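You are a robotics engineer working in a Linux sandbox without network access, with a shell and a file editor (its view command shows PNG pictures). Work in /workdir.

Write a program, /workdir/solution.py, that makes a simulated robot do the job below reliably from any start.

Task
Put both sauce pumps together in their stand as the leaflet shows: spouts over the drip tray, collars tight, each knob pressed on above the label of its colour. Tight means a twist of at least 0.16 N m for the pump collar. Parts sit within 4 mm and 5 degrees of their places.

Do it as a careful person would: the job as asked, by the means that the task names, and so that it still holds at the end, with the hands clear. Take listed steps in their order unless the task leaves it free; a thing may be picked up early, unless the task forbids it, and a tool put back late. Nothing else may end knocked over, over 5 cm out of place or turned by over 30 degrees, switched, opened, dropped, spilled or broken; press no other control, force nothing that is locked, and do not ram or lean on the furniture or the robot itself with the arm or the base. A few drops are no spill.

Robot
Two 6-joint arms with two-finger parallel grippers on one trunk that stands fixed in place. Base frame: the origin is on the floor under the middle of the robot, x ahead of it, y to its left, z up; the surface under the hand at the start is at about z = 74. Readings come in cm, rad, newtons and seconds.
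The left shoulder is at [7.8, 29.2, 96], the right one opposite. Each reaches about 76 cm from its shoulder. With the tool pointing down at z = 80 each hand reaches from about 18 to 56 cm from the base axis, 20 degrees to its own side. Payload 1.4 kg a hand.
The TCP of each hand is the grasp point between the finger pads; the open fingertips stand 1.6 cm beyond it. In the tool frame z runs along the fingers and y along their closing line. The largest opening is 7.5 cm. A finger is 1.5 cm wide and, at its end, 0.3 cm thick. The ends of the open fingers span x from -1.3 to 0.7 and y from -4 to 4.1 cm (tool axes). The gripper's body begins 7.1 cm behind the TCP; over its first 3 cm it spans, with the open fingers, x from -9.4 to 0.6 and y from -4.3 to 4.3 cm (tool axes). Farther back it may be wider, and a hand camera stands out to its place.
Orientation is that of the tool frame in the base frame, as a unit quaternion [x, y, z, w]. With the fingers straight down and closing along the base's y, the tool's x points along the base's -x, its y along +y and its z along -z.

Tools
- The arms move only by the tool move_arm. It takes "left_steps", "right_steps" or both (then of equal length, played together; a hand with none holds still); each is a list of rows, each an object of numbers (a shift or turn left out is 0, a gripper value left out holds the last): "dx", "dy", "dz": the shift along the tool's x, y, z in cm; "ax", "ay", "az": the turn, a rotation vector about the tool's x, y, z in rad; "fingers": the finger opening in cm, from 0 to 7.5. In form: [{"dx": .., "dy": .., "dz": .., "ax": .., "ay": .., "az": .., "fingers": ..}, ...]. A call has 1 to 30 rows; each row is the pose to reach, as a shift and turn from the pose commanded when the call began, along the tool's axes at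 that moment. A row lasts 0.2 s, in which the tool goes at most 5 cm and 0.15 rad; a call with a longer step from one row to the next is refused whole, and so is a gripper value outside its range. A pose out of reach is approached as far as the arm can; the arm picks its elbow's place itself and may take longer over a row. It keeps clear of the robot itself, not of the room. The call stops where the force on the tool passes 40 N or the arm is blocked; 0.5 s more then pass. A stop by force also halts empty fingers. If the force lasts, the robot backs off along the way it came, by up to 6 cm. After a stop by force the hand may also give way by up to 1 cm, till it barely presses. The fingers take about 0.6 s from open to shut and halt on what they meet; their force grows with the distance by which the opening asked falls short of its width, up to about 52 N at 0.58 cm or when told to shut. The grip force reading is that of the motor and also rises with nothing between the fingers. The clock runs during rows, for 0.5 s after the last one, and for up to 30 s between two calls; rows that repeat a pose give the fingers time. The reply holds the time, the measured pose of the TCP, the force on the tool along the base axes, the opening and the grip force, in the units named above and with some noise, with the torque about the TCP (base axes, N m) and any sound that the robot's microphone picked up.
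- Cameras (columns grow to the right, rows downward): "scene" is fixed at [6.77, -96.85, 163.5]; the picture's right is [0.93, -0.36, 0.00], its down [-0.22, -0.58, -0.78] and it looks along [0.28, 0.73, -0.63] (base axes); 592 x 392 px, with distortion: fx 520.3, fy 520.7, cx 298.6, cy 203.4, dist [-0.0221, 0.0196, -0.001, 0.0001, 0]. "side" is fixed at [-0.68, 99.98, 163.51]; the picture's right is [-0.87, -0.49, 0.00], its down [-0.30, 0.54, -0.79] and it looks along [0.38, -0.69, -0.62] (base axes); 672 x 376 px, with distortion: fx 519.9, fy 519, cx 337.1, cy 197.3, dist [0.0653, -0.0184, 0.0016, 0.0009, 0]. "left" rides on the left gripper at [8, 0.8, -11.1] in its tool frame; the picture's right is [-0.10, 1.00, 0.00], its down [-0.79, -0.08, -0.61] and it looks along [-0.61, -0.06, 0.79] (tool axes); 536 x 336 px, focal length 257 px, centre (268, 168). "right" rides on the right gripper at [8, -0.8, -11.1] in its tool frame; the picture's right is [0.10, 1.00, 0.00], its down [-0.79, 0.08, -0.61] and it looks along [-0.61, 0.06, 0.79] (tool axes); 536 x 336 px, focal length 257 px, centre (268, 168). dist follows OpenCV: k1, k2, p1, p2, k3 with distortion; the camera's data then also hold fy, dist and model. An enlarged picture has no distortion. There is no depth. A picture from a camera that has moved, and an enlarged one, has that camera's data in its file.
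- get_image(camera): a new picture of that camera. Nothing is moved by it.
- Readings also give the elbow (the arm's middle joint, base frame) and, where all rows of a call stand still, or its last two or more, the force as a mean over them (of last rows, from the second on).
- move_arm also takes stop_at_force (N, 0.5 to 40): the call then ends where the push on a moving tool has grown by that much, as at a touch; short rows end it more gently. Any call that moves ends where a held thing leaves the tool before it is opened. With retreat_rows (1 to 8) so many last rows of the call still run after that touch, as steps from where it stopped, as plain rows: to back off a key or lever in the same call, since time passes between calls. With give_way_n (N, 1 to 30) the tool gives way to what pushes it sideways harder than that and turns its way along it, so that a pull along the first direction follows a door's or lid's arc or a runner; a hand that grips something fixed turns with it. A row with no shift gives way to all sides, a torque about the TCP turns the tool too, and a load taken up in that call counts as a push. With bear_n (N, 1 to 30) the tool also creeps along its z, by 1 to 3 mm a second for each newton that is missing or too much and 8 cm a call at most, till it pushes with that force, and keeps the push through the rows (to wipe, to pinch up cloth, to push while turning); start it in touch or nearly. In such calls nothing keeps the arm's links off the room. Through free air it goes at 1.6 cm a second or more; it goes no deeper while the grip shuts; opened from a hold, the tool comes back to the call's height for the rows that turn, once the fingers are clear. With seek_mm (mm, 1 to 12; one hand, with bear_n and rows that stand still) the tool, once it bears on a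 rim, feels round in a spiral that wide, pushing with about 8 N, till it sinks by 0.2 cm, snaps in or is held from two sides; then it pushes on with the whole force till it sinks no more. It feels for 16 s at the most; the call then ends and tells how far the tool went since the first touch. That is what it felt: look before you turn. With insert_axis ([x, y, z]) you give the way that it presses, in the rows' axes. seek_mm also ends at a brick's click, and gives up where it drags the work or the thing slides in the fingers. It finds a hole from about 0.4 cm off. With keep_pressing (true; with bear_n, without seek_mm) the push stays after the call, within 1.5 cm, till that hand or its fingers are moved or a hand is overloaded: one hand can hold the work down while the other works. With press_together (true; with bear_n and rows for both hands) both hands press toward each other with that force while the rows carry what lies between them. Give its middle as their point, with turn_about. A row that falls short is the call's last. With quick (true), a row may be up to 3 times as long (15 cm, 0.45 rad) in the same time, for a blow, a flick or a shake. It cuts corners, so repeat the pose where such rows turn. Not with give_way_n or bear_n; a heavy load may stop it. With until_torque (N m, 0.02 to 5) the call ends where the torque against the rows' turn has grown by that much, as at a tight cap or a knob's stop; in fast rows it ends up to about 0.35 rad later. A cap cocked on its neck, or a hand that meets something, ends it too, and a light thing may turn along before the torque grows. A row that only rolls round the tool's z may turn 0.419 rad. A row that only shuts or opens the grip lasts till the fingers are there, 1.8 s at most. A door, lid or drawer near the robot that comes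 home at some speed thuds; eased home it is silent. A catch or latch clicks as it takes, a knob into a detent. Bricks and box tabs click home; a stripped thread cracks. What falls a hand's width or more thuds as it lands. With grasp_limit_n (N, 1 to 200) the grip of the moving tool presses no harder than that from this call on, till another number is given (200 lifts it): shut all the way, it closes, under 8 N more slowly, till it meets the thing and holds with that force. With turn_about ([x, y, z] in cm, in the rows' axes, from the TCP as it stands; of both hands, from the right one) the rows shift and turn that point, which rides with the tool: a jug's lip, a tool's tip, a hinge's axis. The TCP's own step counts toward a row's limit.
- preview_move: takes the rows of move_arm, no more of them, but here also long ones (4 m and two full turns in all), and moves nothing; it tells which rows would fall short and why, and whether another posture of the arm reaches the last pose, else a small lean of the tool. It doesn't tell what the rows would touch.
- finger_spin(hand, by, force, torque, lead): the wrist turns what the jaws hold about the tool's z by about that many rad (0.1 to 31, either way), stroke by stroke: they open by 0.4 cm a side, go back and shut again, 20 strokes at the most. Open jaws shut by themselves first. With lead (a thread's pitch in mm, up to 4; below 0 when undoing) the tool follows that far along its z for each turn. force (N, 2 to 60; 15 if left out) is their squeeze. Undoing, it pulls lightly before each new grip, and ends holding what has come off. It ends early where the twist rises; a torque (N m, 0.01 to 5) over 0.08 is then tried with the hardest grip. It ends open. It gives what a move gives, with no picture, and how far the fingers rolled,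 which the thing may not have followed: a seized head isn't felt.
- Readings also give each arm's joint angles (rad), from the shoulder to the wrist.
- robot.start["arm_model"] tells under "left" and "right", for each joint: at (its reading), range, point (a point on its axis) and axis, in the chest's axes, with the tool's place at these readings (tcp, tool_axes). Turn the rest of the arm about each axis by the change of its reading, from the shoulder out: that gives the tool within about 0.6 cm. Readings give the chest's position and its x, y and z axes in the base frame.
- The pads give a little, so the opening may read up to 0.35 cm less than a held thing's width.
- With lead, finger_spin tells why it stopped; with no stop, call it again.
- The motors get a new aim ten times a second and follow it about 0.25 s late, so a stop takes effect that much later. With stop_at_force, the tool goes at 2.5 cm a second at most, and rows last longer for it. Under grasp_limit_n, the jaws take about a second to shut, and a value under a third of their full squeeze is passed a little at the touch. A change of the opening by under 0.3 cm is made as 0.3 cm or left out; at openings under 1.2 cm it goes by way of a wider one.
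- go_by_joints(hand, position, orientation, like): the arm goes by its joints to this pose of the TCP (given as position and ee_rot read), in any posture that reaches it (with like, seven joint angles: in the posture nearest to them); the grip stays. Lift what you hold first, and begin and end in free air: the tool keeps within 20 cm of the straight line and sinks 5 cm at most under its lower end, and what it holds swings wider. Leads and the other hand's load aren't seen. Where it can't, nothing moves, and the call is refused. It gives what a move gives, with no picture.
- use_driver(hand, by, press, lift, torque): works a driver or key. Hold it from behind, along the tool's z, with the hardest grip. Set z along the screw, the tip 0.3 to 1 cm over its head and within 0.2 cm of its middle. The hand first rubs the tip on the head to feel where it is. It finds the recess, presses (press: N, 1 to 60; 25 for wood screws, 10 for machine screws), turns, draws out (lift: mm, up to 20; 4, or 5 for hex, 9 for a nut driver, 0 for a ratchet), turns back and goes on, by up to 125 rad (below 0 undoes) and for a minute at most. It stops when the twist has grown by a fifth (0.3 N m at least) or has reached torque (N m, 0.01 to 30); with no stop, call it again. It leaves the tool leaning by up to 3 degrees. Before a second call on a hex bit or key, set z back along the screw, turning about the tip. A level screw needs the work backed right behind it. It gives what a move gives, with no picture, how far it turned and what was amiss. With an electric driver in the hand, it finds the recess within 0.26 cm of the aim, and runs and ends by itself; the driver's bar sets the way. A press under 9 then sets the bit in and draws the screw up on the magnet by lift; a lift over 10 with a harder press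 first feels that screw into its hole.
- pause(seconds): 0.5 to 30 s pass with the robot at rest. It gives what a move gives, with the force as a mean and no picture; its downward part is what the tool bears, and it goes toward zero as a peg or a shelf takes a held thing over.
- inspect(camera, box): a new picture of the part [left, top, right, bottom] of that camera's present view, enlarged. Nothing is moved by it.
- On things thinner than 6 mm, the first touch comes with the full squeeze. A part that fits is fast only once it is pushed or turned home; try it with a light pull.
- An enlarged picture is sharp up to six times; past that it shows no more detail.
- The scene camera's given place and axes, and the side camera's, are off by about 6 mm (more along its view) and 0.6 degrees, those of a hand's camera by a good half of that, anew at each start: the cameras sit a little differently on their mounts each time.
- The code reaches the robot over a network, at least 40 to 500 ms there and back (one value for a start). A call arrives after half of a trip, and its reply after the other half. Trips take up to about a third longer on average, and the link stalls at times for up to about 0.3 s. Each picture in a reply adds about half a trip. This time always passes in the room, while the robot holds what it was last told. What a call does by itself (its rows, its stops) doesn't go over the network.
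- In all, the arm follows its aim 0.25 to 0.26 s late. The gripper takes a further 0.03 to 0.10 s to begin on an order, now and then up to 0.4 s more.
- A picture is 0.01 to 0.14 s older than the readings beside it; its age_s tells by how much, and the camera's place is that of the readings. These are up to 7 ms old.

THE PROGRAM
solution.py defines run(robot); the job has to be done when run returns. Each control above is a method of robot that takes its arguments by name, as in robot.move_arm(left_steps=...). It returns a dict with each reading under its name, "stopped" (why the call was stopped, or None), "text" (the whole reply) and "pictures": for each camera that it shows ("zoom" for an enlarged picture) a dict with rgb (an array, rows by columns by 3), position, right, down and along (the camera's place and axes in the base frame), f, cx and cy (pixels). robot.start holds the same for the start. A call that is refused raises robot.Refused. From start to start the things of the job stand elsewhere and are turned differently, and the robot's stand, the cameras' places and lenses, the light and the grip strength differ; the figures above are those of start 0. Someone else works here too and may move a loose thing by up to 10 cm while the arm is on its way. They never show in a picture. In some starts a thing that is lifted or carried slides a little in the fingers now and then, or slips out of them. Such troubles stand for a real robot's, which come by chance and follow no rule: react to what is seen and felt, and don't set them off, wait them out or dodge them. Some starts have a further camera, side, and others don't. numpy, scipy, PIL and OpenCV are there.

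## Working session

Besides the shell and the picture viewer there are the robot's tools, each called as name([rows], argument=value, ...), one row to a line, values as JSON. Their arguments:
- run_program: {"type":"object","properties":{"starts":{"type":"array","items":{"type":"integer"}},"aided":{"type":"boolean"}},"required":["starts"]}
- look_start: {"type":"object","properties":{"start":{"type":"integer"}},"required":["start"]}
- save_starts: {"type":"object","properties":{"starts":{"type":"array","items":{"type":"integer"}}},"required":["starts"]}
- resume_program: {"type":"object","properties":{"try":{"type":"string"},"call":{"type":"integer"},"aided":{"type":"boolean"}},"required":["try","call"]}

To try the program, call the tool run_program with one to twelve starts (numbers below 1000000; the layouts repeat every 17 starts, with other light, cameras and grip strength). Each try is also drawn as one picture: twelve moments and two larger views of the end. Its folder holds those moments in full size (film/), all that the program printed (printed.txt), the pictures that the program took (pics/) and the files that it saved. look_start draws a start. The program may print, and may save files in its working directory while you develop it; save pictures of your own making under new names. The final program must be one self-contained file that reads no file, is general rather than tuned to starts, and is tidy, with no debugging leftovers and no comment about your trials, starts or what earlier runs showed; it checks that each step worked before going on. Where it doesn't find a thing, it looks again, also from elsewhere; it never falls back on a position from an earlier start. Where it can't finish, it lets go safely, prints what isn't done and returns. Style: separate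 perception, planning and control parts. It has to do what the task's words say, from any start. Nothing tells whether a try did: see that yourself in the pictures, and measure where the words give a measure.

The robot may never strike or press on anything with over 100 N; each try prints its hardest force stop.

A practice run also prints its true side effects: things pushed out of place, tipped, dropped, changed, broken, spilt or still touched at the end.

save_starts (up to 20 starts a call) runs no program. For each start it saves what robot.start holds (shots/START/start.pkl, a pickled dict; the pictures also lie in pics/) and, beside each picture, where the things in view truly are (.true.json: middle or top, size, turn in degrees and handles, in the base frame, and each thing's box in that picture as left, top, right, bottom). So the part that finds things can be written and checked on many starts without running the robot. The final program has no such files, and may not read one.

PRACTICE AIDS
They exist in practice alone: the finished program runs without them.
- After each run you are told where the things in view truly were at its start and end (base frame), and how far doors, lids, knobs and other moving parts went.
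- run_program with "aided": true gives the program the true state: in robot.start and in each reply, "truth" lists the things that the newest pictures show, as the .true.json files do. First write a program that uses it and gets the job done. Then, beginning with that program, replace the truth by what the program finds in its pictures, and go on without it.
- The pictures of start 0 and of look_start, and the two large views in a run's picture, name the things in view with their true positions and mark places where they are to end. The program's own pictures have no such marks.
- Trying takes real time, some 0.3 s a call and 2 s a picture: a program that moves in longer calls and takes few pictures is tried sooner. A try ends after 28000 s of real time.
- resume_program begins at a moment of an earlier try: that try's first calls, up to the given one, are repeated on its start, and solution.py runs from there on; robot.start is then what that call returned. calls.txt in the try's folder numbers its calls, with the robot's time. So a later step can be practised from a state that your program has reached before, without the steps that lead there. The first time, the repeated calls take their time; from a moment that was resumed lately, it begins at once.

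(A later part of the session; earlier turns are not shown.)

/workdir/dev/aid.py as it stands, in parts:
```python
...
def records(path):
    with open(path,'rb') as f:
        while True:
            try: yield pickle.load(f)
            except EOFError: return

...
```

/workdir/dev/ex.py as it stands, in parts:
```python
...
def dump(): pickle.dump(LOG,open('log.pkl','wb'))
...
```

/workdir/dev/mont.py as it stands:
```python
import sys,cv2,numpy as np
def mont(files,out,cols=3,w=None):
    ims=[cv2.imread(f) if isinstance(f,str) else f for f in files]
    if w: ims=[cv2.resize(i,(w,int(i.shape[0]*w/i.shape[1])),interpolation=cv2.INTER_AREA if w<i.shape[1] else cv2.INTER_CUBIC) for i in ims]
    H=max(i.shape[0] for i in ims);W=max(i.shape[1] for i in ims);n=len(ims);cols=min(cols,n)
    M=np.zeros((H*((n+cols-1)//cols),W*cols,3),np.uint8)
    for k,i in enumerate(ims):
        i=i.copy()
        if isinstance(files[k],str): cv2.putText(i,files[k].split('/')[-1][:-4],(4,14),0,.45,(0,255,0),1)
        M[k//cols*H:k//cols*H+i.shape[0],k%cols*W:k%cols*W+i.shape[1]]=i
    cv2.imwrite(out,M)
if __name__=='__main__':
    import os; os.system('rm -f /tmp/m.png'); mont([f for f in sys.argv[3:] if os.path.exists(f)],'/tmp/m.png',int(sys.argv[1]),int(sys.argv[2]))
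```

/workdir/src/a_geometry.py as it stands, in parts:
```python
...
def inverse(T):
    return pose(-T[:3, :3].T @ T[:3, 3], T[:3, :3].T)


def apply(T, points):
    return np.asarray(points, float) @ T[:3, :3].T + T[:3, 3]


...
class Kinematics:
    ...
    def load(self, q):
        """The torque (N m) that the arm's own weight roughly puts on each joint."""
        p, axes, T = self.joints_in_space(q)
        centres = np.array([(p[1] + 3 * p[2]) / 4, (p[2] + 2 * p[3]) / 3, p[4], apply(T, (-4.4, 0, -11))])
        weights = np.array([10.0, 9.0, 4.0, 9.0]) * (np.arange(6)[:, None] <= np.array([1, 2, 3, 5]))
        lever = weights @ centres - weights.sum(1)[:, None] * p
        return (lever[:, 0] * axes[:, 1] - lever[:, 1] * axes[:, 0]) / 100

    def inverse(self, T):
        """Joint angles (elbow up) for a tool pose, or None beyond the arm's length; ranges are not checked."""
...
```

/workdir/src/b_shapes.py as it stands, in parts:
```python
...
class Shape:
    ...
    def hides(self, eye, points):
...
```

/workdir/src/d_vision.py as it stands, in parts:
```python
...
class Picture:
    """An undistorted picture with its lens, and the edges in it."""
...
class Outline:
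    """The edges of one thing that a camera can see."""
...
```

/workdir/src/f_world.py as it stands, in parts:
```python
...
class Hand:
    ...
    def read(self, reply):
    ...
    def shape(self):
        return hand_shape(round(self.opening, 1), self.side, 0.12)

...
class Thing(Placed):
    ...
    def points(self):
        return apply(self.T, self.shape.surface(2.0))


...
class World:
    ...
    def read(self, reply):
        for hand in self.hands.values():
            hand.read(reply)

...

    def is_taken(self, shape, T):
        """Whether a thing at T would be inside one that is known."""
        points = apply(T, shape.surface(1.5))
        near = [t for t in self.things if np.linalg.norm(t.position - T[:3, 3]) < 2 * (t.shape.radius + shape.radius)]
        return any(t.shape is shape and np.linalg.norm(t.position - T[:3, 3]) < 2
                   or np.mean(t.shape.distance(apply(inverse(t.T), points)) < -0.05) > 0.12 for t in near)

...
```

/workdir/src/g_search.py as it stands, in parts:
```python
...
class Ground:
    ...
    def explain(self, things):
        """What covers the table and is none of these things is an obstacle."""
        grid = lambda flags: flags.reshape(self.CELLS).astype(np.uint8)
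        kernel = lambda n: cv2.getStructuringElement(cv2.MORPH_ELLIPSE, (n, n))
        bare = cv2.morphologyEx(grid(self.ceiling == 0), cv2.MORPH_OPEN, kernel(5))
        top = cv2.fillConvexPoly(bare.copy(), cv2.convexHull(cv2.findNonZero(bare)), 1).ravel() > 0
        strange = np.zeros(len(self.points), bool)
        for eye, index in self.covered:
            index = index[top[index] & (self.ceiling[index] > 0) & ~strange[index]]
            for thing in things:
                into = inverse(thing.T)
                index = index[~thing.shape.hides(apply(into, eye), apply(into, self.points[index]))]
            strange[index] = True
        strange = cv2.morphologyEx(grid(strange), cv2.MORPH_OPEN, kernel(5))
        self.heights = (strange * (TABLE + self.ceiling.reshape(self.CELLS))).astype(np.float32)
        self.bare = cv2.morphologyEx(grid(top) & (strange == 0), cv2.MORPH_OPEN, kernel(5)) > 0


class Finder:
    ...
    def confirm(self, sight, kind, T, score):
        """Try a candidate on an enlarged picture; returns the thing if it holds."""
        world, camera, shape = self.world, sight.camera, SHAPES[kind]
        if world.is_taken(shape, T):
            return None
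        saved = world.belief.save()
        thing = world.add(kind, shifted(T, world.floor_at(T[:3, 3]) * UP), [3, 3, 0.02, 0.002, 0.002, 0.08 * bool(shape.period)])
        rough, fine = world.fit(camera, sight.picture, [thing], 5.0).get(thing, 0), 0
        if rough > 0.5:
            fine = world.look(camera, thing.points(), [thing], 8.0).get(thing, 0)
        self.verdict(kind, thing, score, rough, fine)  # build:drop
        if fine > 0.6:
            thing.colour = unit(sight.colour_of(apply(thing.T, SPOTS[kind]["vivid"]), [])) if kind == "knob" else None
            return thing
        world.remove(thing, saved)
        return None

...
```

run_program(starts=[17,18,20,27], aided=true)

```text
start 17: the program ran to its end; ended at 54 s after 37 calls; force stops 0; side effects: none; picture: runs/026_start17/film.png
truly, at the start (base frame, cm): sauce jar middle [51.1, 17.2, 78.0], turned -96.0 degrees; pump lid middle [58.8, 34.0, 76.8], turned -5.0 degrees; pump barrel middle [38.3, 44.0, 79.0], turned -165.0 degrees; pump plunger middle [40.5, 31.2, 81.1], turned -90.0 degrees; sauce jar middle [50.1, -18.0, 78.0], turned -85.0 degrees; pump lid middle [69.8, -31.9, 76.8], turned 120.0 degrees; pump barrel middle [33.7, 26.4, 79.0], turned -94.0 degrees; pump plunger middle [40.5, 20.2, 81.1], turned -90.0 degrees; drip tray middle [35.2, 4.0, 74.9], turned -96.0 degrees; pump collar middle [39.3, -21.9, 75.4], turned 99.0 degrees; red pump knob middle [40.6, -28.7, 75.5], turned -77.0 degrees; pump collar middle [34.8, -14.4, 75.4], turned 107.0 degrees; yellow pump knob middle [32.8, -31.2, 75.5], turned -146.0 degrees; herb dip pot middle [49.5, 47.5, 75.1], turned -80.0 degrees; pizza box lid flap middle [46.5, 58.9, 74.1], turned to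 0.0 degrees (shut 90.0, open 0.0); pizza box right lid wing middle [35.9, 69.7, 74.1], turned to 0.0 degrees (shut 90.0, open 0.0)
truly, at the end (base frame, cm): sauce jar middle [51.1, 17.2, 78.0], turned -96.0 degrees; pump lid middle [58.8, 34.0, 76.8], turned -5.0 degrees; pump barrel middle [38.3, 44.0, 79.0], turned -165.0 degrees; pump plunger middle [40.5, 31.2, 81.1], turned -90.0 degrees; sauce jar middle [50.1, -18.0, 78.0], turned -85.0 degrees; pump lid middle [69.8, -31.9, 76.8], turned 120.0 degrees; pump barrel middle [33.7, 26.4, 79.0], turned -94.0 degrees; pump plunger middle [40.5, 20.2, 81.1], turned -90.0 degrees; drip tray middle [35.2, 4.0, 74.9], turned -96.0 degrees; pump collar middle [39.3, -21.9, 75.4], turned 99.0 degrees; red pump knob middle [40.6, -28.7, 75.5], turned -77.0 degrees; pump collar middle [34.8, -14.4, 75.4], turned 107.0 degrees; yellow pump knob middle [32.8, -31.2, 75.5], turned -146.0 degrees; herb dip pot middle [49.5, 47.5, 75.1], turned -80.0 degrees; pizza box lid flap middle [46.5, 58.9, 74.1], turned to 0.0 degrees (shut 90.0, open 0.0); chilli dip pot middle [60.5, 47.5, 75.1], turned -105.0 degrees
truly, parts that move: pizza box lid flap turns from 90 (shut) to 0 (open) degrees: 0 at the start, 0 to 0 on the way, 0 at the end; pizza box right lid wing turns from 90 (shut) to 0 (open) degrees: 0 at the start, 0 to 0 on the way, 0 at the end
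86
  v12 scene x6.0 s0.83 u1.6  tray83
  FOUND tray [34.  3.] 0.89 0.86 0.83 d1.2 -0deg
  v13 scene x1.5 s0.80 u0.5  lid80
  v14 scene x5.9 s0.72 u2.7  lid72
  FOUND lid [ 68. -33.] 0.94 0.80 0.72 d0.8 0deg
  v15 scene x1.5 s0.81 u0.2  lid81
  v16 scene x6.0 s0.81 u1.2  lid81
  FOUND lid [58. 35.] 0.77 0.81 0.81 d1.2 -0deg
  v17 scene x1.5 s0.86 u0.0  knob86
  v18 scene x6.0 s0.93 u0.9  knob93
  FOUND knob [ 40. -29.] 0.99 0.86 0.93 d0.9
  v19 scene x1.5 s0.81 u0.1  knob81
  v20 scene x6.0 s0.88 u1.0  knob88
  FOUND knob [ 32. -32.] 0.87 0.81 0.88 d1.0
  v21 scene x1.5 s0.79 u0.1  coll79
  v22 scene x6.0 s0.88 u1.1  coll88
  FOUND collar [ 39. -23.] 0.92 0.79 0.88 d1.0
  v23 scene x1.5 s0.79 u0.0  coll79
  v24 scene x6.0 s0.94 u1.2  coll94
  FOUND collar [ 34. -15.] 0.90 0.79 0.94 d1.0
  v25 scene x1.5 s0.72 u0.3  barr72
  v26 scene x6.0 s0.80 u1.2  barr80
  FOUND barrel [33. 26.] 0.80 0.72 0.80 d1.2
  v27 scene x1.5 s0.95 u0.1  plun95
  v28 scene x6.0 s0.96 u2.0  plun96
  FOUND plunger [40. 20.] 0.71 0.95 0.96 d1.1
  v29 scene x2.4 s0.81 u1.6  stan96 rack74 jar75 jar63 tray85 lid74 coll88 barr69 plun95
  v30 scene x2.4 s0.74 u0.1  barr74
  v31 scene x6.0 s0.79 u0.8  barr79
  FOUND barrel [37. 43.] 0.98 0.74 0.79 d1.3
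  v32 scene x2.4 s0.91 u0.1  plun91
  v33 scene x6.0 s0.97 u0.9  plun97
  FOUND plunger [40. 31.] 0.70 0.91 0.97 d1.2
MISSING [] 16.18961262702942
  v34 left x1.0 s0.73 u2.2  stan80 rack87 jar59 jar69 tray81 lid64 lid72 barr46 plun84 barr59 plun88
  v35 right x1.0 s0.81 u1.3  stan82 jar77 jar71 tray90 lid74 knob91 knob74 coll83 coll82
  v36 left x1.0 s0.75 u4.3  stan79 jar67 jar79 tray70 lid66 lid72 knob95 coll82 coll81 plun100
  v37 right x1.0 s0.82 u3.5  stan82 rack77 jar86 jar72 tray85 lid81 lid78 plun93
  v38 left x1.0 s0.83 u2.9  stan93 jar95 lid74
  v39 right x1.0 s0.85 u4.3  stan97 jar99 lid81
  v40 left x1.0 s0.72 u4.2  stan61 rack93 jar71 jar64 tray78 lid61 lid79 knob74 knob81 coll63 coll75 barr68 plun74 plun87
  v41 right x1.0 s0.81 u3.1  stan78 rack81 jar81 jar81 tray88 lid74 lid45 coll89 coll89 barr74 plun83 barr56 plun82
MISSING [] {1: array([17.02, -0.28]), -1: array([  59.47, -221.64])} True [array([ 1.  , -0.04]), array([ 0.05, -1.  ])]
[('jar', -7.0, -2.0), ('jar', -8.0, -2.0), ('tra', -8.0, -2.0), ('lid', -6.0, -2.0), ('lid', -8.0, -1.0), ('kno', -6.0, -3.0), ('kno', -7.0, -2.0), ('col', -7.0, -3.0), ('col', -7.0, -2.0), ('bar', -8.0, -2.0), ('plu', -8.0, -1.0), ('bar', -9.0, -2.0), ('plu', -8.0, -2.0)]
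37 26.66749930381775

start 18: the program ran to its end; ended at 38 s after 39 calls; force stops 0; side effects: none; picture: runs/026_start18/film.png
truly, at the start (base frame, cm): sauce jar middle [56.3, 25.2, 78.0], turned -85.0 degrees; pump lid middle [62.9, 39.1, 76.8], turned -109.0 degrees; pump barrel middle [47.3, 39.7, 79.0], turned 33.0 degrees; pump plunger middle [40.5, 36.2, 81.1], turned -90.0 degrees; sauce jar middle [60.5, -11.0, 78.0], turned 83.0 degrees; pump lid middle [56.7, -29.0, 76.8], turned 41.0 degrees; pump barrel middle [46.7, 2.1, 79.4], turned -30.0 degrees; pump plunger middle [40.5, 25.2, 81.1], turned -90.0 degrees; drip tray middle [37.7, 2.4, 74.9], turned -89.0 degrees; pump collar middle [30.5, 13.0, 75.4], turned 169.0 degrees; red pump knob middle [48.8, -16.0, 75.5], turned 156.0 degrees; pump collar middle [35.7, -21.5, 75.4], turned -90.0 degrees; yellow pump knob middle [42.3, -11.4, 75.5], turned -21.0 degrees; herb dip pot middle [49.5, 52.5, 75.1], turned -80.0 degrees; pizza box right lid wing middle [35.9, 74.7, 74.1], turned to 0.0 degrees (shut 90.0, open 0.0); pizza box lid flap middle [46.5, 63.9, 74.1], turned to 0.0 degrees (shut 90.0, open 0.0)
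truly, at the end (base frame, cm): sauce jar middle [56.3, 25.2, 78.0], turned -85.0 degrees; pump lid middle [62.9, 39.1, 76.8], turned -109.0 degrees; pump barrel middle [47.3, 39.7, 79.0], turned 33.0 degrees; pump plunger middle [40.5, 36.2, 81.1], turned -90.0 degrees; sauce jar middle [60.5, -11.0, 78.0], turned 83.0 degrees; pump lid middle [56.7, -29.0, 76.8], turned 41.0 degrees; pump barrel middle [46.7, 2.1, 79.4], turned -30.0 degrees; pump plunger middle [40.5, 25.2, 81.1], turned -90.0 degrees; drip tray middle [37.7, 2.4, 74.9], turned -89.0 degrees; pump collar middle [30.5, 13.0, 75.4], turned 169.0 degrees; red pump knob middle [48.8, -16.0, 75.5], turned 156.0 degrees; pump collar middle [35.7, -21.5, 75.4], turned -90.0 degrees; yellow pump knob middle [42.3, -11.4, 75.5], turned -21.0 degrees; herb dip pot middle [49.5, 52.5, 75.1], turned -80.0 degrees; pizza box lid flap middle [46.5, 63.9, 74.1], turned to 0.0 degrees (shut 90.0, open 0.0); chilli dip pot middle [60.5, 52.5, 75.1], turned -105.0 degrees
truly, parts that move: pizza box right lid wing turns from 90 (shut) to 0 (open) degrees: 0 at the start, 0 to 0 on the way, 0 at the end; pizza box lid flap turns from 90 (shut) to 0 (open) degrees: 0 at the start, 0 to 0 on the way, 0 at the end
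.0  coll80
  v16 scene x6.0 s0.88 u1.5  coll88
  FOUND collar [31. 14.] 0.93 0.80 0.88 d0.7
  v17 scene x1.8 s0.83 u0.0  coll83
  v18 scene x6.0 s0.93 u1.1  coll93
  FOUND collar [ 36. -21.] 0.89 0.83 0.93 d0.6
  v19 scene x1.8 s0.75 u0.1  barr75
  v20 scene x6.0 s0.77 u1.3  barr77
  FOUND barrel [47.  3.] 0.86 0.75 0.77 d0.5
  v21 scene x1.3 s0.78 u0.5  stan91 jar68 tray74 lid56 knob72 knob75 coll79 coll98 barr76
  v22 scene x1.3 s0.85 u0.1  rack85
  v23 scene x3.8 s0.85 u2.2  rack85
  FOUND rack [41. 34.] 0.91 0.85 0.85 
  v24 scene x1.3 s0.67 u0.7  jar67
  v25 scene x6.0 s0.73 u2.4  jar73
  FOUND jar [57. 26.] 0.83 0.67 0.73 d0.5 1deg
  v26 scene x1.3 s0.84 u0.4  lid84
  v27 scene x6.0 s0.82 u1.7  lid82
  FOUND lid [65. 39.] 0.91 0.84 0.82 d0.6 0deg
  v28 scene x1.3 s0.64 u0.2  barr64
  v29 scene x6.0 s0.77 u0.7  barr77
  FOUND barrel [48. 40.] 0.85 0.64 0.77 d0.5
  v30 scene x1.3 s0.93 u0.2  plun93
  v31 scene x6.0 s0.90 u1.0  plun90
  FOUND plunger [41. 26.] 0.80 0.93 0.90 d0.6
  v32 scene x1.3 s0.91 u0.2  plun91
  v33 scene x6.0 s0.92 u0.8  plun92
  FOUND plunger [41. 37.] 0.78 0.91 0.92 d0.6
  v34 side x2.5 s0.86 u1.9  stan92 jar69 tray76 lid66 coll69 coll93 jar94 plun96 plun99
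  v35 side x1.7 s0.82 u1.3  stan91 jar58 tray77 lid51 coll72 coll87 rack90 jar83 lid79 barr75 plun93 plun95
MISSING [] 16.031509160995483
  v36 left x1.0 s0.76 u2.3  stan81 jar53 tray79 lid61 knob89 knob83 coll79 barr71 rack84 jar64 lid71 barr71 plun97 plun96
  v37 right x1.0 s0.84 u2.0  stan90 jar58 tray90 lid75 knob96 knob90 coll78 barr69 jar79
  v38 left x1.0 s0.74 u2.6  stan80 jar64 tray65 lid62 knob86 knob79 coll82 barr70 jar84 lid72
  v39 right x1.0 s0.80 u3.3  stan86 jar76 tray79 lid76 knob82 knob80 barr77 rack78 jar81 lid79 barr59 plun95
  v40 left x1.0 s0.80 u4.3  stan99 jar84 lid71
  v41 right x1.0 s0.86 u4.4  jar88 lid77
  v42 left x1.0 s0.75 u3.6  stan76 jar77 tray77 lid61 knob85 knob81 coll83 coll78 barr66 rack87 jar66 lid74 barr69 plun90 plun95
  v43 right x1.0 s0.78 u2.7  stan77 jar73 tray84 lid75 knob88 knob88 coll76 coll76 barr72 rack77 jar77 barr69 plun77 plun72
MISSING [] {1: array([67.79, -3.16]), -1: array([  52.63, -175.94])} True [array([ 1.  , -0.07]), array([ 0.01, -1.  ])]
[('jar', -4.0, 1.0), ('tra', -3.0, 1.0), ('lid', -4.0, 0.0), ('kno', -3.0, 1.0), ('kno', -3.0, 1.0), ('col', -3.0, 1.0), ('col', -4.0, 1.0), ('bar', -3.0, 1.0), ('jar', -3.0, 1.0), ('lid', -2.0, 0.0), ('bar', -2.0, 1.0), ('plu', -3.0, 2.0), ('plu', -2.0, 2.0)]
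39 25.48667001724243

start 20: the program ran to its end; ended at 58 s after 39 calls; force stops 0; side effects: none; picture: runs/026_start20/film.png
truly, at the start (base frame, cm): sauce jar middle [52.1, 19.7, 78.0], turned 19.0 degrees; pump lid middle [63.0, 34.9, 76.8], turned -79.0 degrees; pump barrel middle [26.5, 27.2, 79.0], turned 37.0 degrees; pump plunger middle [35.5, 31.2, 81.1], turned -90.0 degrees; sauce jar middle [57.4, -17.5, 78.0], turned -67.0 degrees; pump lid middle [51.8, -32.5, 76.8], turned -110.0 degrees; pump barrel middle [53.2, -0.9, 79.4], turned 124.0 degrees; pump plunger middle [35.5, 20.2, 81.1], turned -90.0 degrees; drip tray middle [35.6, -13.3, 74.9], turned 103.0 degrees; pump collar middle [44.9, -19.6, 75.4], turned -168.0 degrees; red pump knob middle [38.8, -28.4, 75.5], turned 175.0 degrees; pump collar middle [25.1, -16.3, 75.4], turned 123.0 degrees; yellow pump knob middle [29.0, -34.7, 75.5], turned -84.0 degrees; herb dip pot middle [44.5, 47.5, 75.1], turned -80.0 degrees
truly, at the end (base frame, cm): sauce jar middle [52.1, 19.7, 78.0], turned 19.0 degrees; pump lid middle [63.0, 34.9, 76.8], turned -79.0 degrees; pump barrel middle [26.5, 27.2, 79.0], turned 37.0 degrees; pump plunger middle [35.5, 31.2, 81.1], turned -90.0 degrees; sauce jar middle [57.4, -17.5, 78.0], turned -67.0 degrees; pump lid middle [51.8, -32.5, 76.8], turned -110.0 degrees; pump barrel middle [53.2, -0.9, 79.4], turned 124.0 degrees; pump plunger middle [35.5, 20.2, 81.1], turned -90.0 degrees; drip tray middle [35.6, -13.3, 74.9], turned 103.0 degrees; pump collar middle [44.9, -19.6, 75.4], turned -168.0 degrees; red pump knob middle [38.8, -28.4, 75.5], turned 175.0 degrees; pump collar middle [25.1, -16.3, 75.4], turned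 123.0 degrees; yellow pump knob middle [29.0, -34.7, 75.5], turned -84.0 degrees; herb dip pot middle [44.5, 47.5, 75.1], turned -80.0 degrees; pizza box lid flap middle [41.5, 58.9, 74.1], turned to 0.0 degrees (shut 90.0, open 0.0); chilli dip pot middle [55.5, 47.5, 75.1], turned -105.0 degrees
truly, parts that move: pizza box lid flap turns from 90 (shut) to 0 (open) degrees: 0 at the start, 0 to 0 on the way, 0 at the end
 v15 scene x1.7 s0.82 u0.2  knob82
  v16 scene x6.0 s0.92 u0.5  knob92
  FOUND knob [ 29. -34.] 0.85 0.82 0.92 d0.8
  v17 scene x1.7 s0.83 u0.0  coll83
  v18 scene x6.0 s0.92 u0.6  coll92
  FOUND collar [ 25. -16.] 0.90 0.83 0.92 d0.8
  v19 scene x1.7 s0.79 u0.1  coll79
  v20 scene x6.0 s0.88 u0.8  coll88
  FOUND collar [ 45. -19.] 0.84 0.79 0.88 d0.8
  v21 scene x1.7 s0.78 u0.1  barr78
  v22 scene x6.0 s0.82 u0.4  barr82
  FOUND barrel [53. -0.] 0.83 0.78 0.82 d0.7
  v23 scene x1.7 s0.67 u0.3  plun67
  v24 scene x6.0 s0.74 u1.5  plun74
  FOUND plunger [36. 21.] 0.83 0.67 0.74 d0.8
  v25 scene x1.4 s0.79 u0.8  stan94 jar73 jar65 tray84 lid71 knob87 coll79 coll77 barr74 plun71
  v26 scene x1.4 s0.87 u0.1  rack87
  v27 scene x5.0 s0.83 u3.4  rack83
  FOUND rack [36. 29.] 0.90 0.87 0.83 
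  v28 scene x1.4 s0.86 u0.9  lid86
  v29 scene x4.8 s0.74 u1.4  lid74
  FOUND lid [65. 36.] 0.84 0.86 0.74 d0.7 1deg
  v30 scene x1.4 s0.69 u0.1  barr69
  v31 scene x6.0 s0.75 u1.2  barr75
  FOUND barrel [27. 28.] 0.93 0.69 0.75 d0.7
  v32 scene x1.4 s0.96 u0.1  plun96
  v33 scene x6.0 s0.94 u0.9  plun94
  FOUND plunger [36. 32.] 0.82 0.96 0.94 d0.8
  v34 side x1.5 s0.83 u2.3  stan94 jar69 jar84 tray89 lid76 knob85 knob82 coll89 coll87 barr73 plun82 rack81 lid79 barr80 plun80
  v35 side x2.3 s0.80 u1.8  stan85 jar76 jar89 tray72 barr74 plun86 rack78 lid70 barr75 plun76
MISSING [] 19.07441759109497
  v36 left x1.0 s0.75 u2.0  stan79 jar65 jar76 tray81 barr59 plun89 rack78 lid70 barr63 plun92
  v37 right x1.0 s0.82 u1.0  stan88 jar83 jar74 tray80 lid79 knob88 knob85 coll79 coll84 barr73 lid84
  v38 left x1.0 s0.76 u2.7  stan80 jar84 jar60 tray80 lid47 knob91 coll79 barr67 lid75
  v39 right x1.0 s0.82 u2.6  stan89 jar70 jar83 tray82 lid81 coll87 barr70 rack90 lid72
  v40 left x1.0 s0.79 u4.5  stan94 jar96 lid72
  v41 right x1.0 s0.88 u4.1  jar88 lid94
  v42 left x1.0 s0.69 u3.9  stan73 jar59 jar58 tray68 lid58 knob74 knob81 coll73 coll72 barr61 plun81 rack73 lid67 barr96 plun67
  v43 right x1.0 s0.82 u3.0  stan80 jar90 jar72 tray89 lid78 coll94 barr67 plun89 rack85 lid87 barr75 plun80
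MISSING [] {1: array([37.15, -0.05]), -1: array([  65.45, -249.17])} True [array([ 1.  , -0.08]), array([ 0.13, -0.99])]
[('jar', -1.0, 4.0), ('jar', -0.0, 3.0), ('tra', -1.0, 3.0), ('lid', 1.0, 3.0), ('kno', -0.0, 2.0), ('kno', 0.0, 3.0), ('col', -0.0, 3.0), ('col', 0.0, 3.0), ('bar', -1.0, 4.0), ('plu', -2.0, 4.0), ('lid', -2.0, 4.0), ('bar', -2.0, 3.0), ('plu', -2.0, 4.0)]
39 29.529056072235107

start 27: the program ran to its end; ended at 39 s after 37 calls; force stops 0; side effects: none; picture: runs/026_start27/film.png
truly, at the start (base frame, cm): sauce jar middle [56.2, 23.2, 78.0], turned 171.0 degrees; pump lid middle [79.3, 39.1, 76.8], turned 80.0 degrees; pump barrel middle [38.5, 20.8, 79.0], turned 112.0 degrees; pump plunger middle [45.5, 36.2, 81.1], turned -90.0 degrees; sauce jar middle [63.3, -11.3, 78.0], turned -179.0 degrees; pump lid middle [69.4, -30.6, 76.8], turned 32.0 degrees; pump barrel middle [38.7, 48.9, 79.0], turned 119.0 degrees; pump plunger middle [45.5, 25.2, 81.1], turned -90.0 degrees; drip tray middle [41.4, 5.2, 74.9], turned -86.0 degrees; pump collar middle [48.6, -9.8, 75.4], turned 59.0 degrees; red pump knob middle [35.7, -9.1, 75.5], turned 157.0 degrees; pump collar middle [46.6, -18.8, 75.4], turned 103.0 degrees; yellow pump knob middle [36.9, -20.0, 75.5], turned -6.0 degrees
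truly, at the end (base frame, cm): sauce jar middle [56.2, 23.2, 78.0], turned 171.0 degrees; pump lid middle [79.3, 39.1, 76.8], turned 80.0 degrees; pump barrel middle [38.5, 20.8, 79.0], turned 112.0 degrees; pump plunger middle [45.5, 36.2, 81.1], turned -90.0 degrees; sauce jar middle [63.3, -11.3, 78.0], turned -179.0 degrees; pump lid middle [69.4, -30.6, 76.8], turned 32.0 degrees; pump barrel middle [38.7, 48.9, 79.0], turned 119.0 degrees; pump plunger middle [45.5, 25.2, 81.1], turned -90.0 degrees; drip tray middle [41.4, 5.2, 74.9], turned -86.0 degrees; pump collar middle [48.6, -9.8, 75.4], turned 59.0 degrees; red pump knob middle [35.7, -9.1, 75.5], turned 157.0 degrees; pump collar middle [46.6, -18.8, 75.4], turned 103.0 degrees; yellow pump knob middle [36.9, -20.0, 75.5], turned -6.0 degrees; herb dip pot middle [54.5, 52.5, 75.1], turned -80.0 degrees
truly, parts that move: pizza box lid flap turns from 90 (shut) to 0 (open) degrees: 0 at the start, 0 to 0 on the way, 0 at the end
u0.5  lid94
  v12 scene x5.9 s0.80 u1.4  lid80
  FOUND lid [ 69. -29.] 1.02 0.94 0.80 d0.5 -0deg
  v13 scene x1.9 s0.82 u0.1  knob82
  v14 scene x6.0 s0.95 u1.0  knob95
  FOUND knob [36. -9.] 1.06 0.82 0.95 d0.4
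  v15 scene x1.9 s0.82 u0.0  coll82
  v16 scene x6.0 s0.90 u2.2  coll90
  FOUND collar [ 47. -19.] 1.05 0.82 0.90 d0.5
  v17 scene x1.9 s0.84 u0.1  coll84
  v18 scene x6.0 s0.90 u1.7  coll90
  FOUND collar [ 49. -10.] 0.97 0.84 0.90 d0.4
  v19 scene x2.4 s0.80 u1.4  stan87 jar61 jar64 tray81 knob88 coll85
  v20 scene x2.4 s0.75 u0.5  rack75
  v21 scene x6.0 s0.74 u1.7  rack74
  FOUND rack [46. 33.] 0.82 0.75 0.74 
  v22 scene x2.4 s0.82 u0.4  lid82
  v23 scene x6.0 s0.75 u1.3  lid75
  FOUND lid [78. 39.] 0.80 0.82 0.75 d0.1 -0deg
  v24 scene x2.4 s0.76 u0.2  barr76
  v25 scene x6.0 s0.80 u0.7  barr80
  FOUND barrel [39. 49.] 1.00 0.76 0.80 d0.2
  v26 scene x2.4 s0.71 u0.3  barr71
  v27 scene x6.0 s0.81 u0.5  barr81
  FOUND barrel [39. 21.] 0.96 0.71 0.81 d0.2
  v28 scene x2.4 s0.93 u0.1  plun93
  v29 scene x6.0 s0.99 u0.8  plun99
  FOUND plunger [46. 36.] 0.75 0.93 0.99 d0.1
  v30 scene x2.4 s0.96 u0.1  plun96
  v31 scene x6.0 s0.97 u0.8  plun97
  FOUND plunger [46. 25.] 0.75 0.96 0.97 d0.1
MISSING ['knob'] 13.68993330001831
  v32 left x1.0 s0.81 u3.1  stan80 jar73 jar74 tray91 lid74 coll83 rack92 lid88 barr69 barr67 plun90 plun87
  v33 right x1.0 s0.80 u1.7  stan84 jar67 jar66 tray87 lid74 knob84 coll78 coll76 lid70
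  v34 left x1.0 s0.78 u2.6  stan75 jar74 jar72 tray77 lid66 knob90 coll88 coll79 rack95 lid78 plun99
  v35 right x1.0 s0.71 u3.0  stan73 jar62 jar62 tray78 lid70 coll73 coll73 rack70 barr46 plun94 plun90
  v36 left x1.0 s0.83 u3.6  stan81 lid86
  v37 right x1.0 s0.75 u4.6  stan92 jar77 jar77 lid72
  v38 left x1.0 s0.80 u3.3  stan73 jar78 jar77 tray91 lid89 knob91 coll74 coll73 rack95 lid77 barr70 plun90 plun76
  v39 left x1.0 s0.83 u0.1  knob83
  v40 left x6.0 s0.90 u1.3  knob90
  FOUND knob [ 37. -20.] 0.73 0.83 0.90 d0.2
  v41 right x1.0 s0.72 u4.6  stan68 jar70 jar70 tray74 lid69 knob85 coll77 coll78 rack72 lid69 barr71 barr54 plun74 plun65 knob88
MISSING [] {1: array([73.83, -9.91]), -1: array([  94.94, -294.32])} True [array([ 0.99, -0.11]), array([ 0.14, -0.99])]
[('jar', 2.0, 1.0), ('jar', 2.0, 1.0), ('tra', 2.0, 1.0), ('lid', 2.0, 1.0), ('kno', 1.0, 0.0), ('col', 2.0, 1.0), ('col', 2.0, -0.0), ('lid', 1.0, 1.0), ('bar', 0.0, 0.0), ('bar', 1.0, 0.0), ('plu', 1.0, 1.0), ('plu', 1.0, 1.0), ('kno', 1.0, 0.0)]
37 23.732091665267944
```

```bash
cd /workdir; grep -h "  no  " runs/026_*/printed.txt; python3 dev/mont.py 2 800 runs/026_*/ground.png runs/026_start27/v33*.jpg runs/026_start27/v35*.jpg
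```

```text
(no output)
```

View /tmp/m.png

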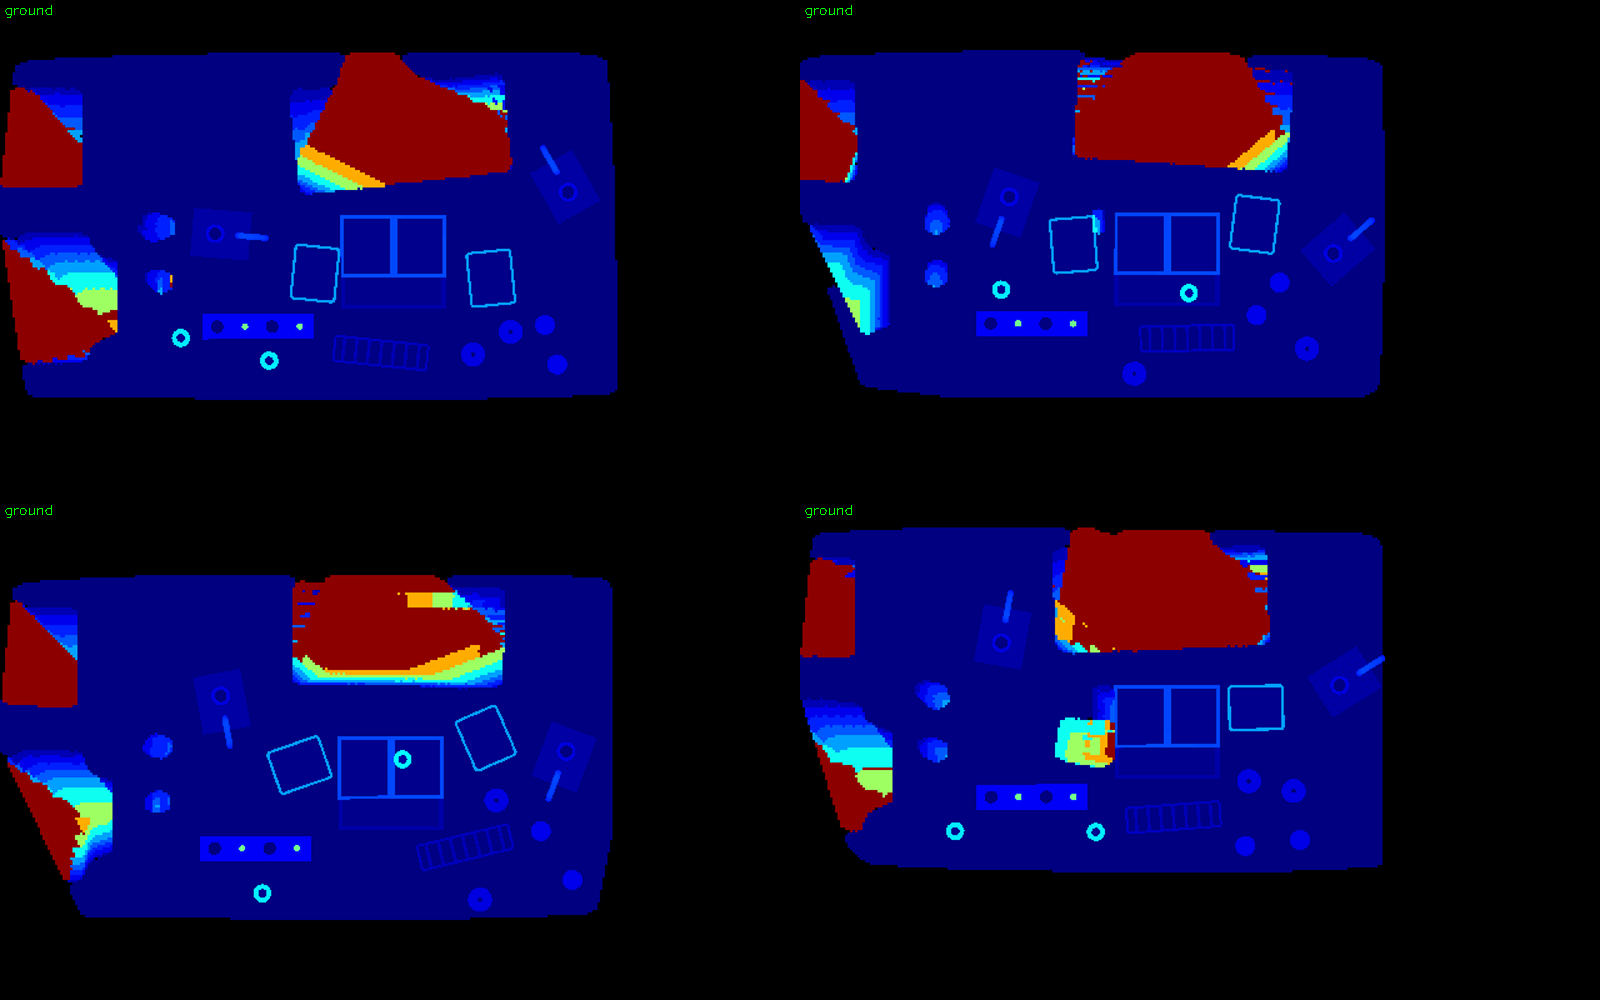

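```bash
cd /workdir; grep "FOUND jar" runs/026_start27/printed.txt; python3 - <<'E'
s=open('/workdir/src/g_search.py').read()
s=s.replace("        if rough > 0.5:\n","        if rough > 0.5 and not world.is_taken(shape, thing.T, thing):\n")
s=s.replace('''            index = index[top[index] & (self.ceiling[index] > 0) & ~strange[index]]
            for thing in things:
                into = inverse(thing.T)
                index = index[~thing.shape.hides(apply(into, eye), apply(into, self.points[index]))]
            strange[index] = True
''','''            index, hidden = index[top[index] & (self.ceiling[index] > 0)], np.zeros(len(self.points), bool)
            for thing in things:
                into = inverse(thing.T)
                hidden[index] |= thing.shape.hides(apply(into, eye), apply(into, self.points[index]))
            strange[index] |= cv2.dilate(grid(hidden), kernel(7)).ravel()[index] == 0
''')
open('/workdir/src/g_search.py','w').write(s)
s=open('/workdir/src/f_world.py').read()
s=s.replace('''    def is_taken(self, shape, T):''','''    def is_taken(self, shape, T, besides=None):''')
s=s.replace('''near = [t for t in self.things if np.linalg''','''near = [t for t in self.things if t is not besides and np.linalg''')
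open('/workdir/src/f_world.py','w').write(s)
E
cat > dev/lidpics.py <<'E'
import sys; sys.path[:0]=['/workdir/src','/workdir/dev']
from aid import *
import glob
out=[]
for f in sorted(glob.glob('/workdir/runs/0*/fits.pkl')):
    for r in records(f):
        for k,T,used,held in r['things']:
            if k=='lid' and used:
                loc=apply(inverse(r['C']),apply(T,[(-8.9,0,4),(5,0,1),(0,4,1),(0,-4,1)])); px=r['centre']+r['f']*loc[:,:2]/loc[:,2:]
                if (px>0).all() and (px<[536,336]).all() and r['f']/loc[:,2].mean()>14: out.append((f,r,T,held,r['f']/loc[:,2].mean()))
print(len(out)); pickle.dump(out,open('/tmp/lids.pkl','wb'))
for i,(f,r,T,held,sc) in enumerate(out): print(i,f[14:17],r['n'],r['cam'],held,round(sc),apply(inverse(T),r['C'][:3,3]).round())
E
python3 dev/lidpics.py; cat dev/bundle2.py | head -60
```

```text
  FOUND jar [ 64. -11.] 0.88 0.78 0.80 d0.3 -0deg
  FOUND jar [ 64. -11.] 0.66 0.74 0.79 d0.4 -0deg
53
0 020 7 right False 17 [-39. -51.  16.]
1 020 10 scene False 22 [ -50. -104.   81.]
2 020 11 right False 23 [-39. -51.  15.]
3 020 14 scene False 22 [ -50. -104.   81.]
4 020 15 right False 23 [-39. -51.  15.]
5 020 23 left False 18 [-41.  46.  15.]
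6 020 26 scene False 24 [-50. -94.  81.]
7 020 27 left False 23 [-41.  46.  15.]
8 020 28 side False 22 [-59. 103.  81.]
9 020 30 scene False 24 [-49. -94.  81.]
10 020 31 left False 23 [-41.  46.  15.]
11 021 7 left False 25 [-41.  46.  15.]
12 021 10 scene False 24 [-49. -94.  81.]
13 021 11 left False 25 [-41.  46.  15.]
14 022 1 right False 20 [-11.  -8.   6.]
15 022 2 scene False 20 [-49. -94.  82.]
16 022 3 left False 22 [-41.  46.  15.]
17 022 4 side False 18 [-58. 104.  81.]
18 022 6 scene False 20 [-44. -96.  81.]
19 022 7 left False 22 [-43.  44.  15.]
20 022 8 side False 18 [-64. 100.  81.]
21 022 12 scene False 20 [-44. -96.  81.]
22 022 13 left False 22 [-43.  44.  15.]
23 022 14 side False 18 [-64. 100.  81.]
24 022 18 scene False 20 [-47. -95.  81.]
25 022 19 left False 22 [-42.  46.  15.]
26 022 20 side False 18 [-61. 102.  82.]
27 022 23 right False 20 [-12.   1.   8.]
28 022 24 scene False 20 [-50. -93.  81.]
29 022 25 left False 22 [-40.  47.  15.]
30 022 26 side False 18 [-58. 104.  81.]
31 023 1 right False 20 [-12.   0.   8.]
32 023 2 scene False 20 [-45. -96.  81.]
33 023 3 left False 22 [-43.  44.  15.]
34 023 4 side False 18 [-64. 101.  81.]
35 023 5 right False 20 [-12.  -0.   8.]
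36 023 6 right False 20 [-12.  -0.   8.]
37 023 7 right False 20 [-12.  -0.   8.]
38 023 8 scene False 20 [-42. -97.  81.]
39 023 9 left False 22 [-44.  43.  15.]
40 023 10 side False 18 [-66.  99.  81.]
41 023 11 right False 20 [-13.  -0.   8.]
42 023 12 right False 20 [-12.  -0.   8.]
43 023 13 right False 20 [-12.  -0.   8.]
44 023 14 scene False 21 [-41. -97.  81.]
45 023 15 left False 22 [-44.  43.  15.]
46 023 16 side False 18 [-67.  99.  81.]
47 024 2 scene False 21 [-50. -93.  81.]
48 024 3 left False 22 [-40.  47.  15.]
49 024 4 side False 18 [-57. 105.  81.]
50 024 18 scene False 17 [-51. -93.  81.]
51 024 19 left False 18 [-40.  47.  15.]
52 024 20 side False 16 [-57. 105.  81.]
import os; os.environ['OPENBLAS_NUM_THREADS']='1'
from t3 import *
def bundle(groups,bodies,D,sig,reaches,free=None,build=build):
    keys=[k for k in D if free is None or k.startswith(free)]; D0=dict(D); nb={k:len(keys)+6*i for i,k in enumerate(bodies)}; n=len(keys)+6*len(bodies)
    for reach in reaches:
        S=build(D); SP={}
        for k in keys:
            Sp=build({**D,k:D[k]+1e-4})
            for kind in S:
                a,b=S[kind].outline(np.array([30,20,40.]))[0],Sp[kind].outline(np.array([30,20,40.]))[0]
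                if a.shape==b.shape and np.abs(a-b).max()>1e-7: SP.setdefault(kind,[]).append((keys.index(k),Sp[kind]))
        H=np.zeros((n,n)); g=np.zeros(n); back=[]; sup={}
        for G in groups:
          Hv=np.zeros((n+6,n+6)); gv=np.zeros(n+6); C0=G['C']
          for v in G['views']:
            p=Picture(v['pic']); C=C0@v['rel']; B=[(S[bodies[i]['kind']],bodies[i]['T']) for i in G['bodies']]
            O=outlines(p,C,B,[(s,C0@T) for s,T in G['ex']]); v['O']=None
            for i,o,(s,T) in zip(G['bodies'],O,B):
                if len(o)<6: continue
                sc=p.f/o.local[:,2]; rc=max(1.2,reach*np.median(sc))
                off,st,db=o.match(min(rc,14)); tr=st/(1+(off/rc/.7)**2)**2
                w=tr/(.3+np.bincount(o.runs,tr)[o.runs]*(.1+4*db**2+(.012*sc)**2))
                rows=np.einsum('ni,nij->nj',o.normals,o.motion(C)); cols=list(range(nb[i],nb[i]+6))+list(range(n,n+6))
                J=[rows@twist_about(T[:3,3]),-rows@twist_about(C0[:3,3])]; eye=apply(inverse(T),C[:3,3])
                for j,sp in SP.get(bodies[i]['kind'],[]):
                    P=sp.outline(eye)[0]
                    if len(P)!=o.all_runs: continue
                    J.append(((((P[o.index]-o.points)/1e-4)@T[:3,:3].T)*rows[:,:3]).sum(1)[:,None]); cols.append(j)
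                J=np.hstack(J); Hv[np.ix_(cols,cols)]+=(J.T*w)@J; gv[cols]+=J.T@(w*off)
                sup.setdefault(bodies[i]['kind'],[]).append(np.mean(st*(abs(off)<np.maximum(.8,.03*sc))))
          e=np.r_[G['C0'][:3,3]-C0[:3,3],rotvec(G['C0'][:3,:3]@C0[:3,:3].T)]; W=1/np.square(G['sigC'])
          Hc=np.linalg.inv(Hv[n:,n:]+np.diag(W)); gc=gv[n:]+W*e; X=Hv[:n,n:]; G['cov']=Hc
          H+=Hv[:n,:n]-X@Hc@X.T; g+=gv[:n]-X@Hc@gc; back.append((Hc,gc,X))
        for j,k in enumerate(keys): s=sig.get(k,.3); H[j,j]+=1/s**2; g[j]+=(D0[k]-D[k])/s**2
        for i,b in bodies.items():
            e=np.r_[b['T0'][:3,3]-b['T'][:3,3],rotvec(b['T0'][:3,:3]@b['T'][:3,:3].T)]; W=1/np.maximum(b['sig'],1e-5)**2; sl=slice(nb[i],nb[i]+6)
            H[sl,sl]+=np.diag(W); g[sl]+=W*e
        Ci=np.linalg.inv(H); x=Ci@g
        for j,k in enumerate(keys): D[k]+=x[j]
        for i,b in bodies.items(): b['T']=nudged(b['T'],x[nb[i]:nb[i]+6])
        for G,(Hc,gc,X) in zip(groups,back): G['C']=nudged(G['C'],Hc@(gc-X.T@x))
        print(reach,{k:round(float(np.mean(s)),2) for k,s in sup.items()},flush=True)
    print(' '.join(f'{k}={D[k]:.2f}({100*Ci[j,j]**.5:.0f})' for j,k in enumerate(keys)))
if __name__=='__main__':
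    R,D_=pickle.load(open('/tmp/R3.pkl','rb')); D.update(D_); groups=[]; bodies={}
    for run,(out,th,st) in R.items():
        for i,(k,T) in enumerate(th):
            s=[1,1,0,0,0,.03] if k=='stand' else [.3,.3,0,0,0,.003] if k=='rack' else [.03,.03,0,0,0,.006]
            bodies[run,i]=dict(kind=k,T=T,T0=T,sig=np.array(s))
        for i,o in enumerate(out):
            if o['grp']==i: groups.append(dict(C=o['C'],C0=o['base'],sigC=[1]*3+[.05]*3 if o['e']['r'] else [.6]*3+[.01]*3,bodies=[(run,i) for i in range(len(th))],ex=[(gripper(7.5),o['G'])] if o['e']['r'] else [],run=run,e=o['e'],views=[]))
            groups[-1]['views'].append(dict(pic=o['e']['pic'],rel=o['rel']))
    sig=dict(jar_h=.03,br_h=.03,pl_h=.03,kn_h=.03,co_h=.03,tr_h=.03,jar_a=.03,jar_b=.03,lid_b=.03)
    bundle(groups,bodies,D,sig,[.25,.25,.2,.15,.12,.1,.08,.06,.05,.05])
    pickle.dump((groups,bodies,D,{r:R[r][2] for r in R}),open('/tmp/B3.pkl','wb'))
```

```bash
cd /workdir; cat > dev/lidv.py <<'E'
import sys; sys.path[:0]=['/workdir/src','/workdir/dev']
from aid import *
L=pickle.load(open('/tmp/lids.pkl','rb'))
for i in map(int,sys.argv[1:]):
    f,r,T,held,sc=L[i]; im=cv2.imdecode(r['jpg'],1); C=r['C']
    p=Picture(dict(rgb=im,f=r['f'],cx=r['centre'][0]+.5,cy=r['centre'][1]+.5,position=C[:3,3],right=C[:3,0],down=C[:3,1],along=C[:3,2]))
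    o=Outline(p,C,SHAPES['lid'],T,[(SHAPES[k],U) for k,U,_,_ in r['things'] if U is not T])
    big=cv2.resize(np.uint8(255*(im[...,::-1]/255)**.7),None,fx=2,fy=2,interpolation=cv2.INTER_CUBIC)
    for q in o.pixels: cv2.circle(big,tuple(np.rint((2*q+.5)*16).astype(int)),18,(0,255,0),-1,cv2.LINE_AA,4)
    cv2.imwrite(f'/tmp/lid{i:02d}.png',big)
E
rm -f /tmp/lid??.png; python3 dev/lidv.py 2 7 6 8 && python3 dev/mont.py 2 1000 /tmp/lid??.png
```

```text
(no output)
```

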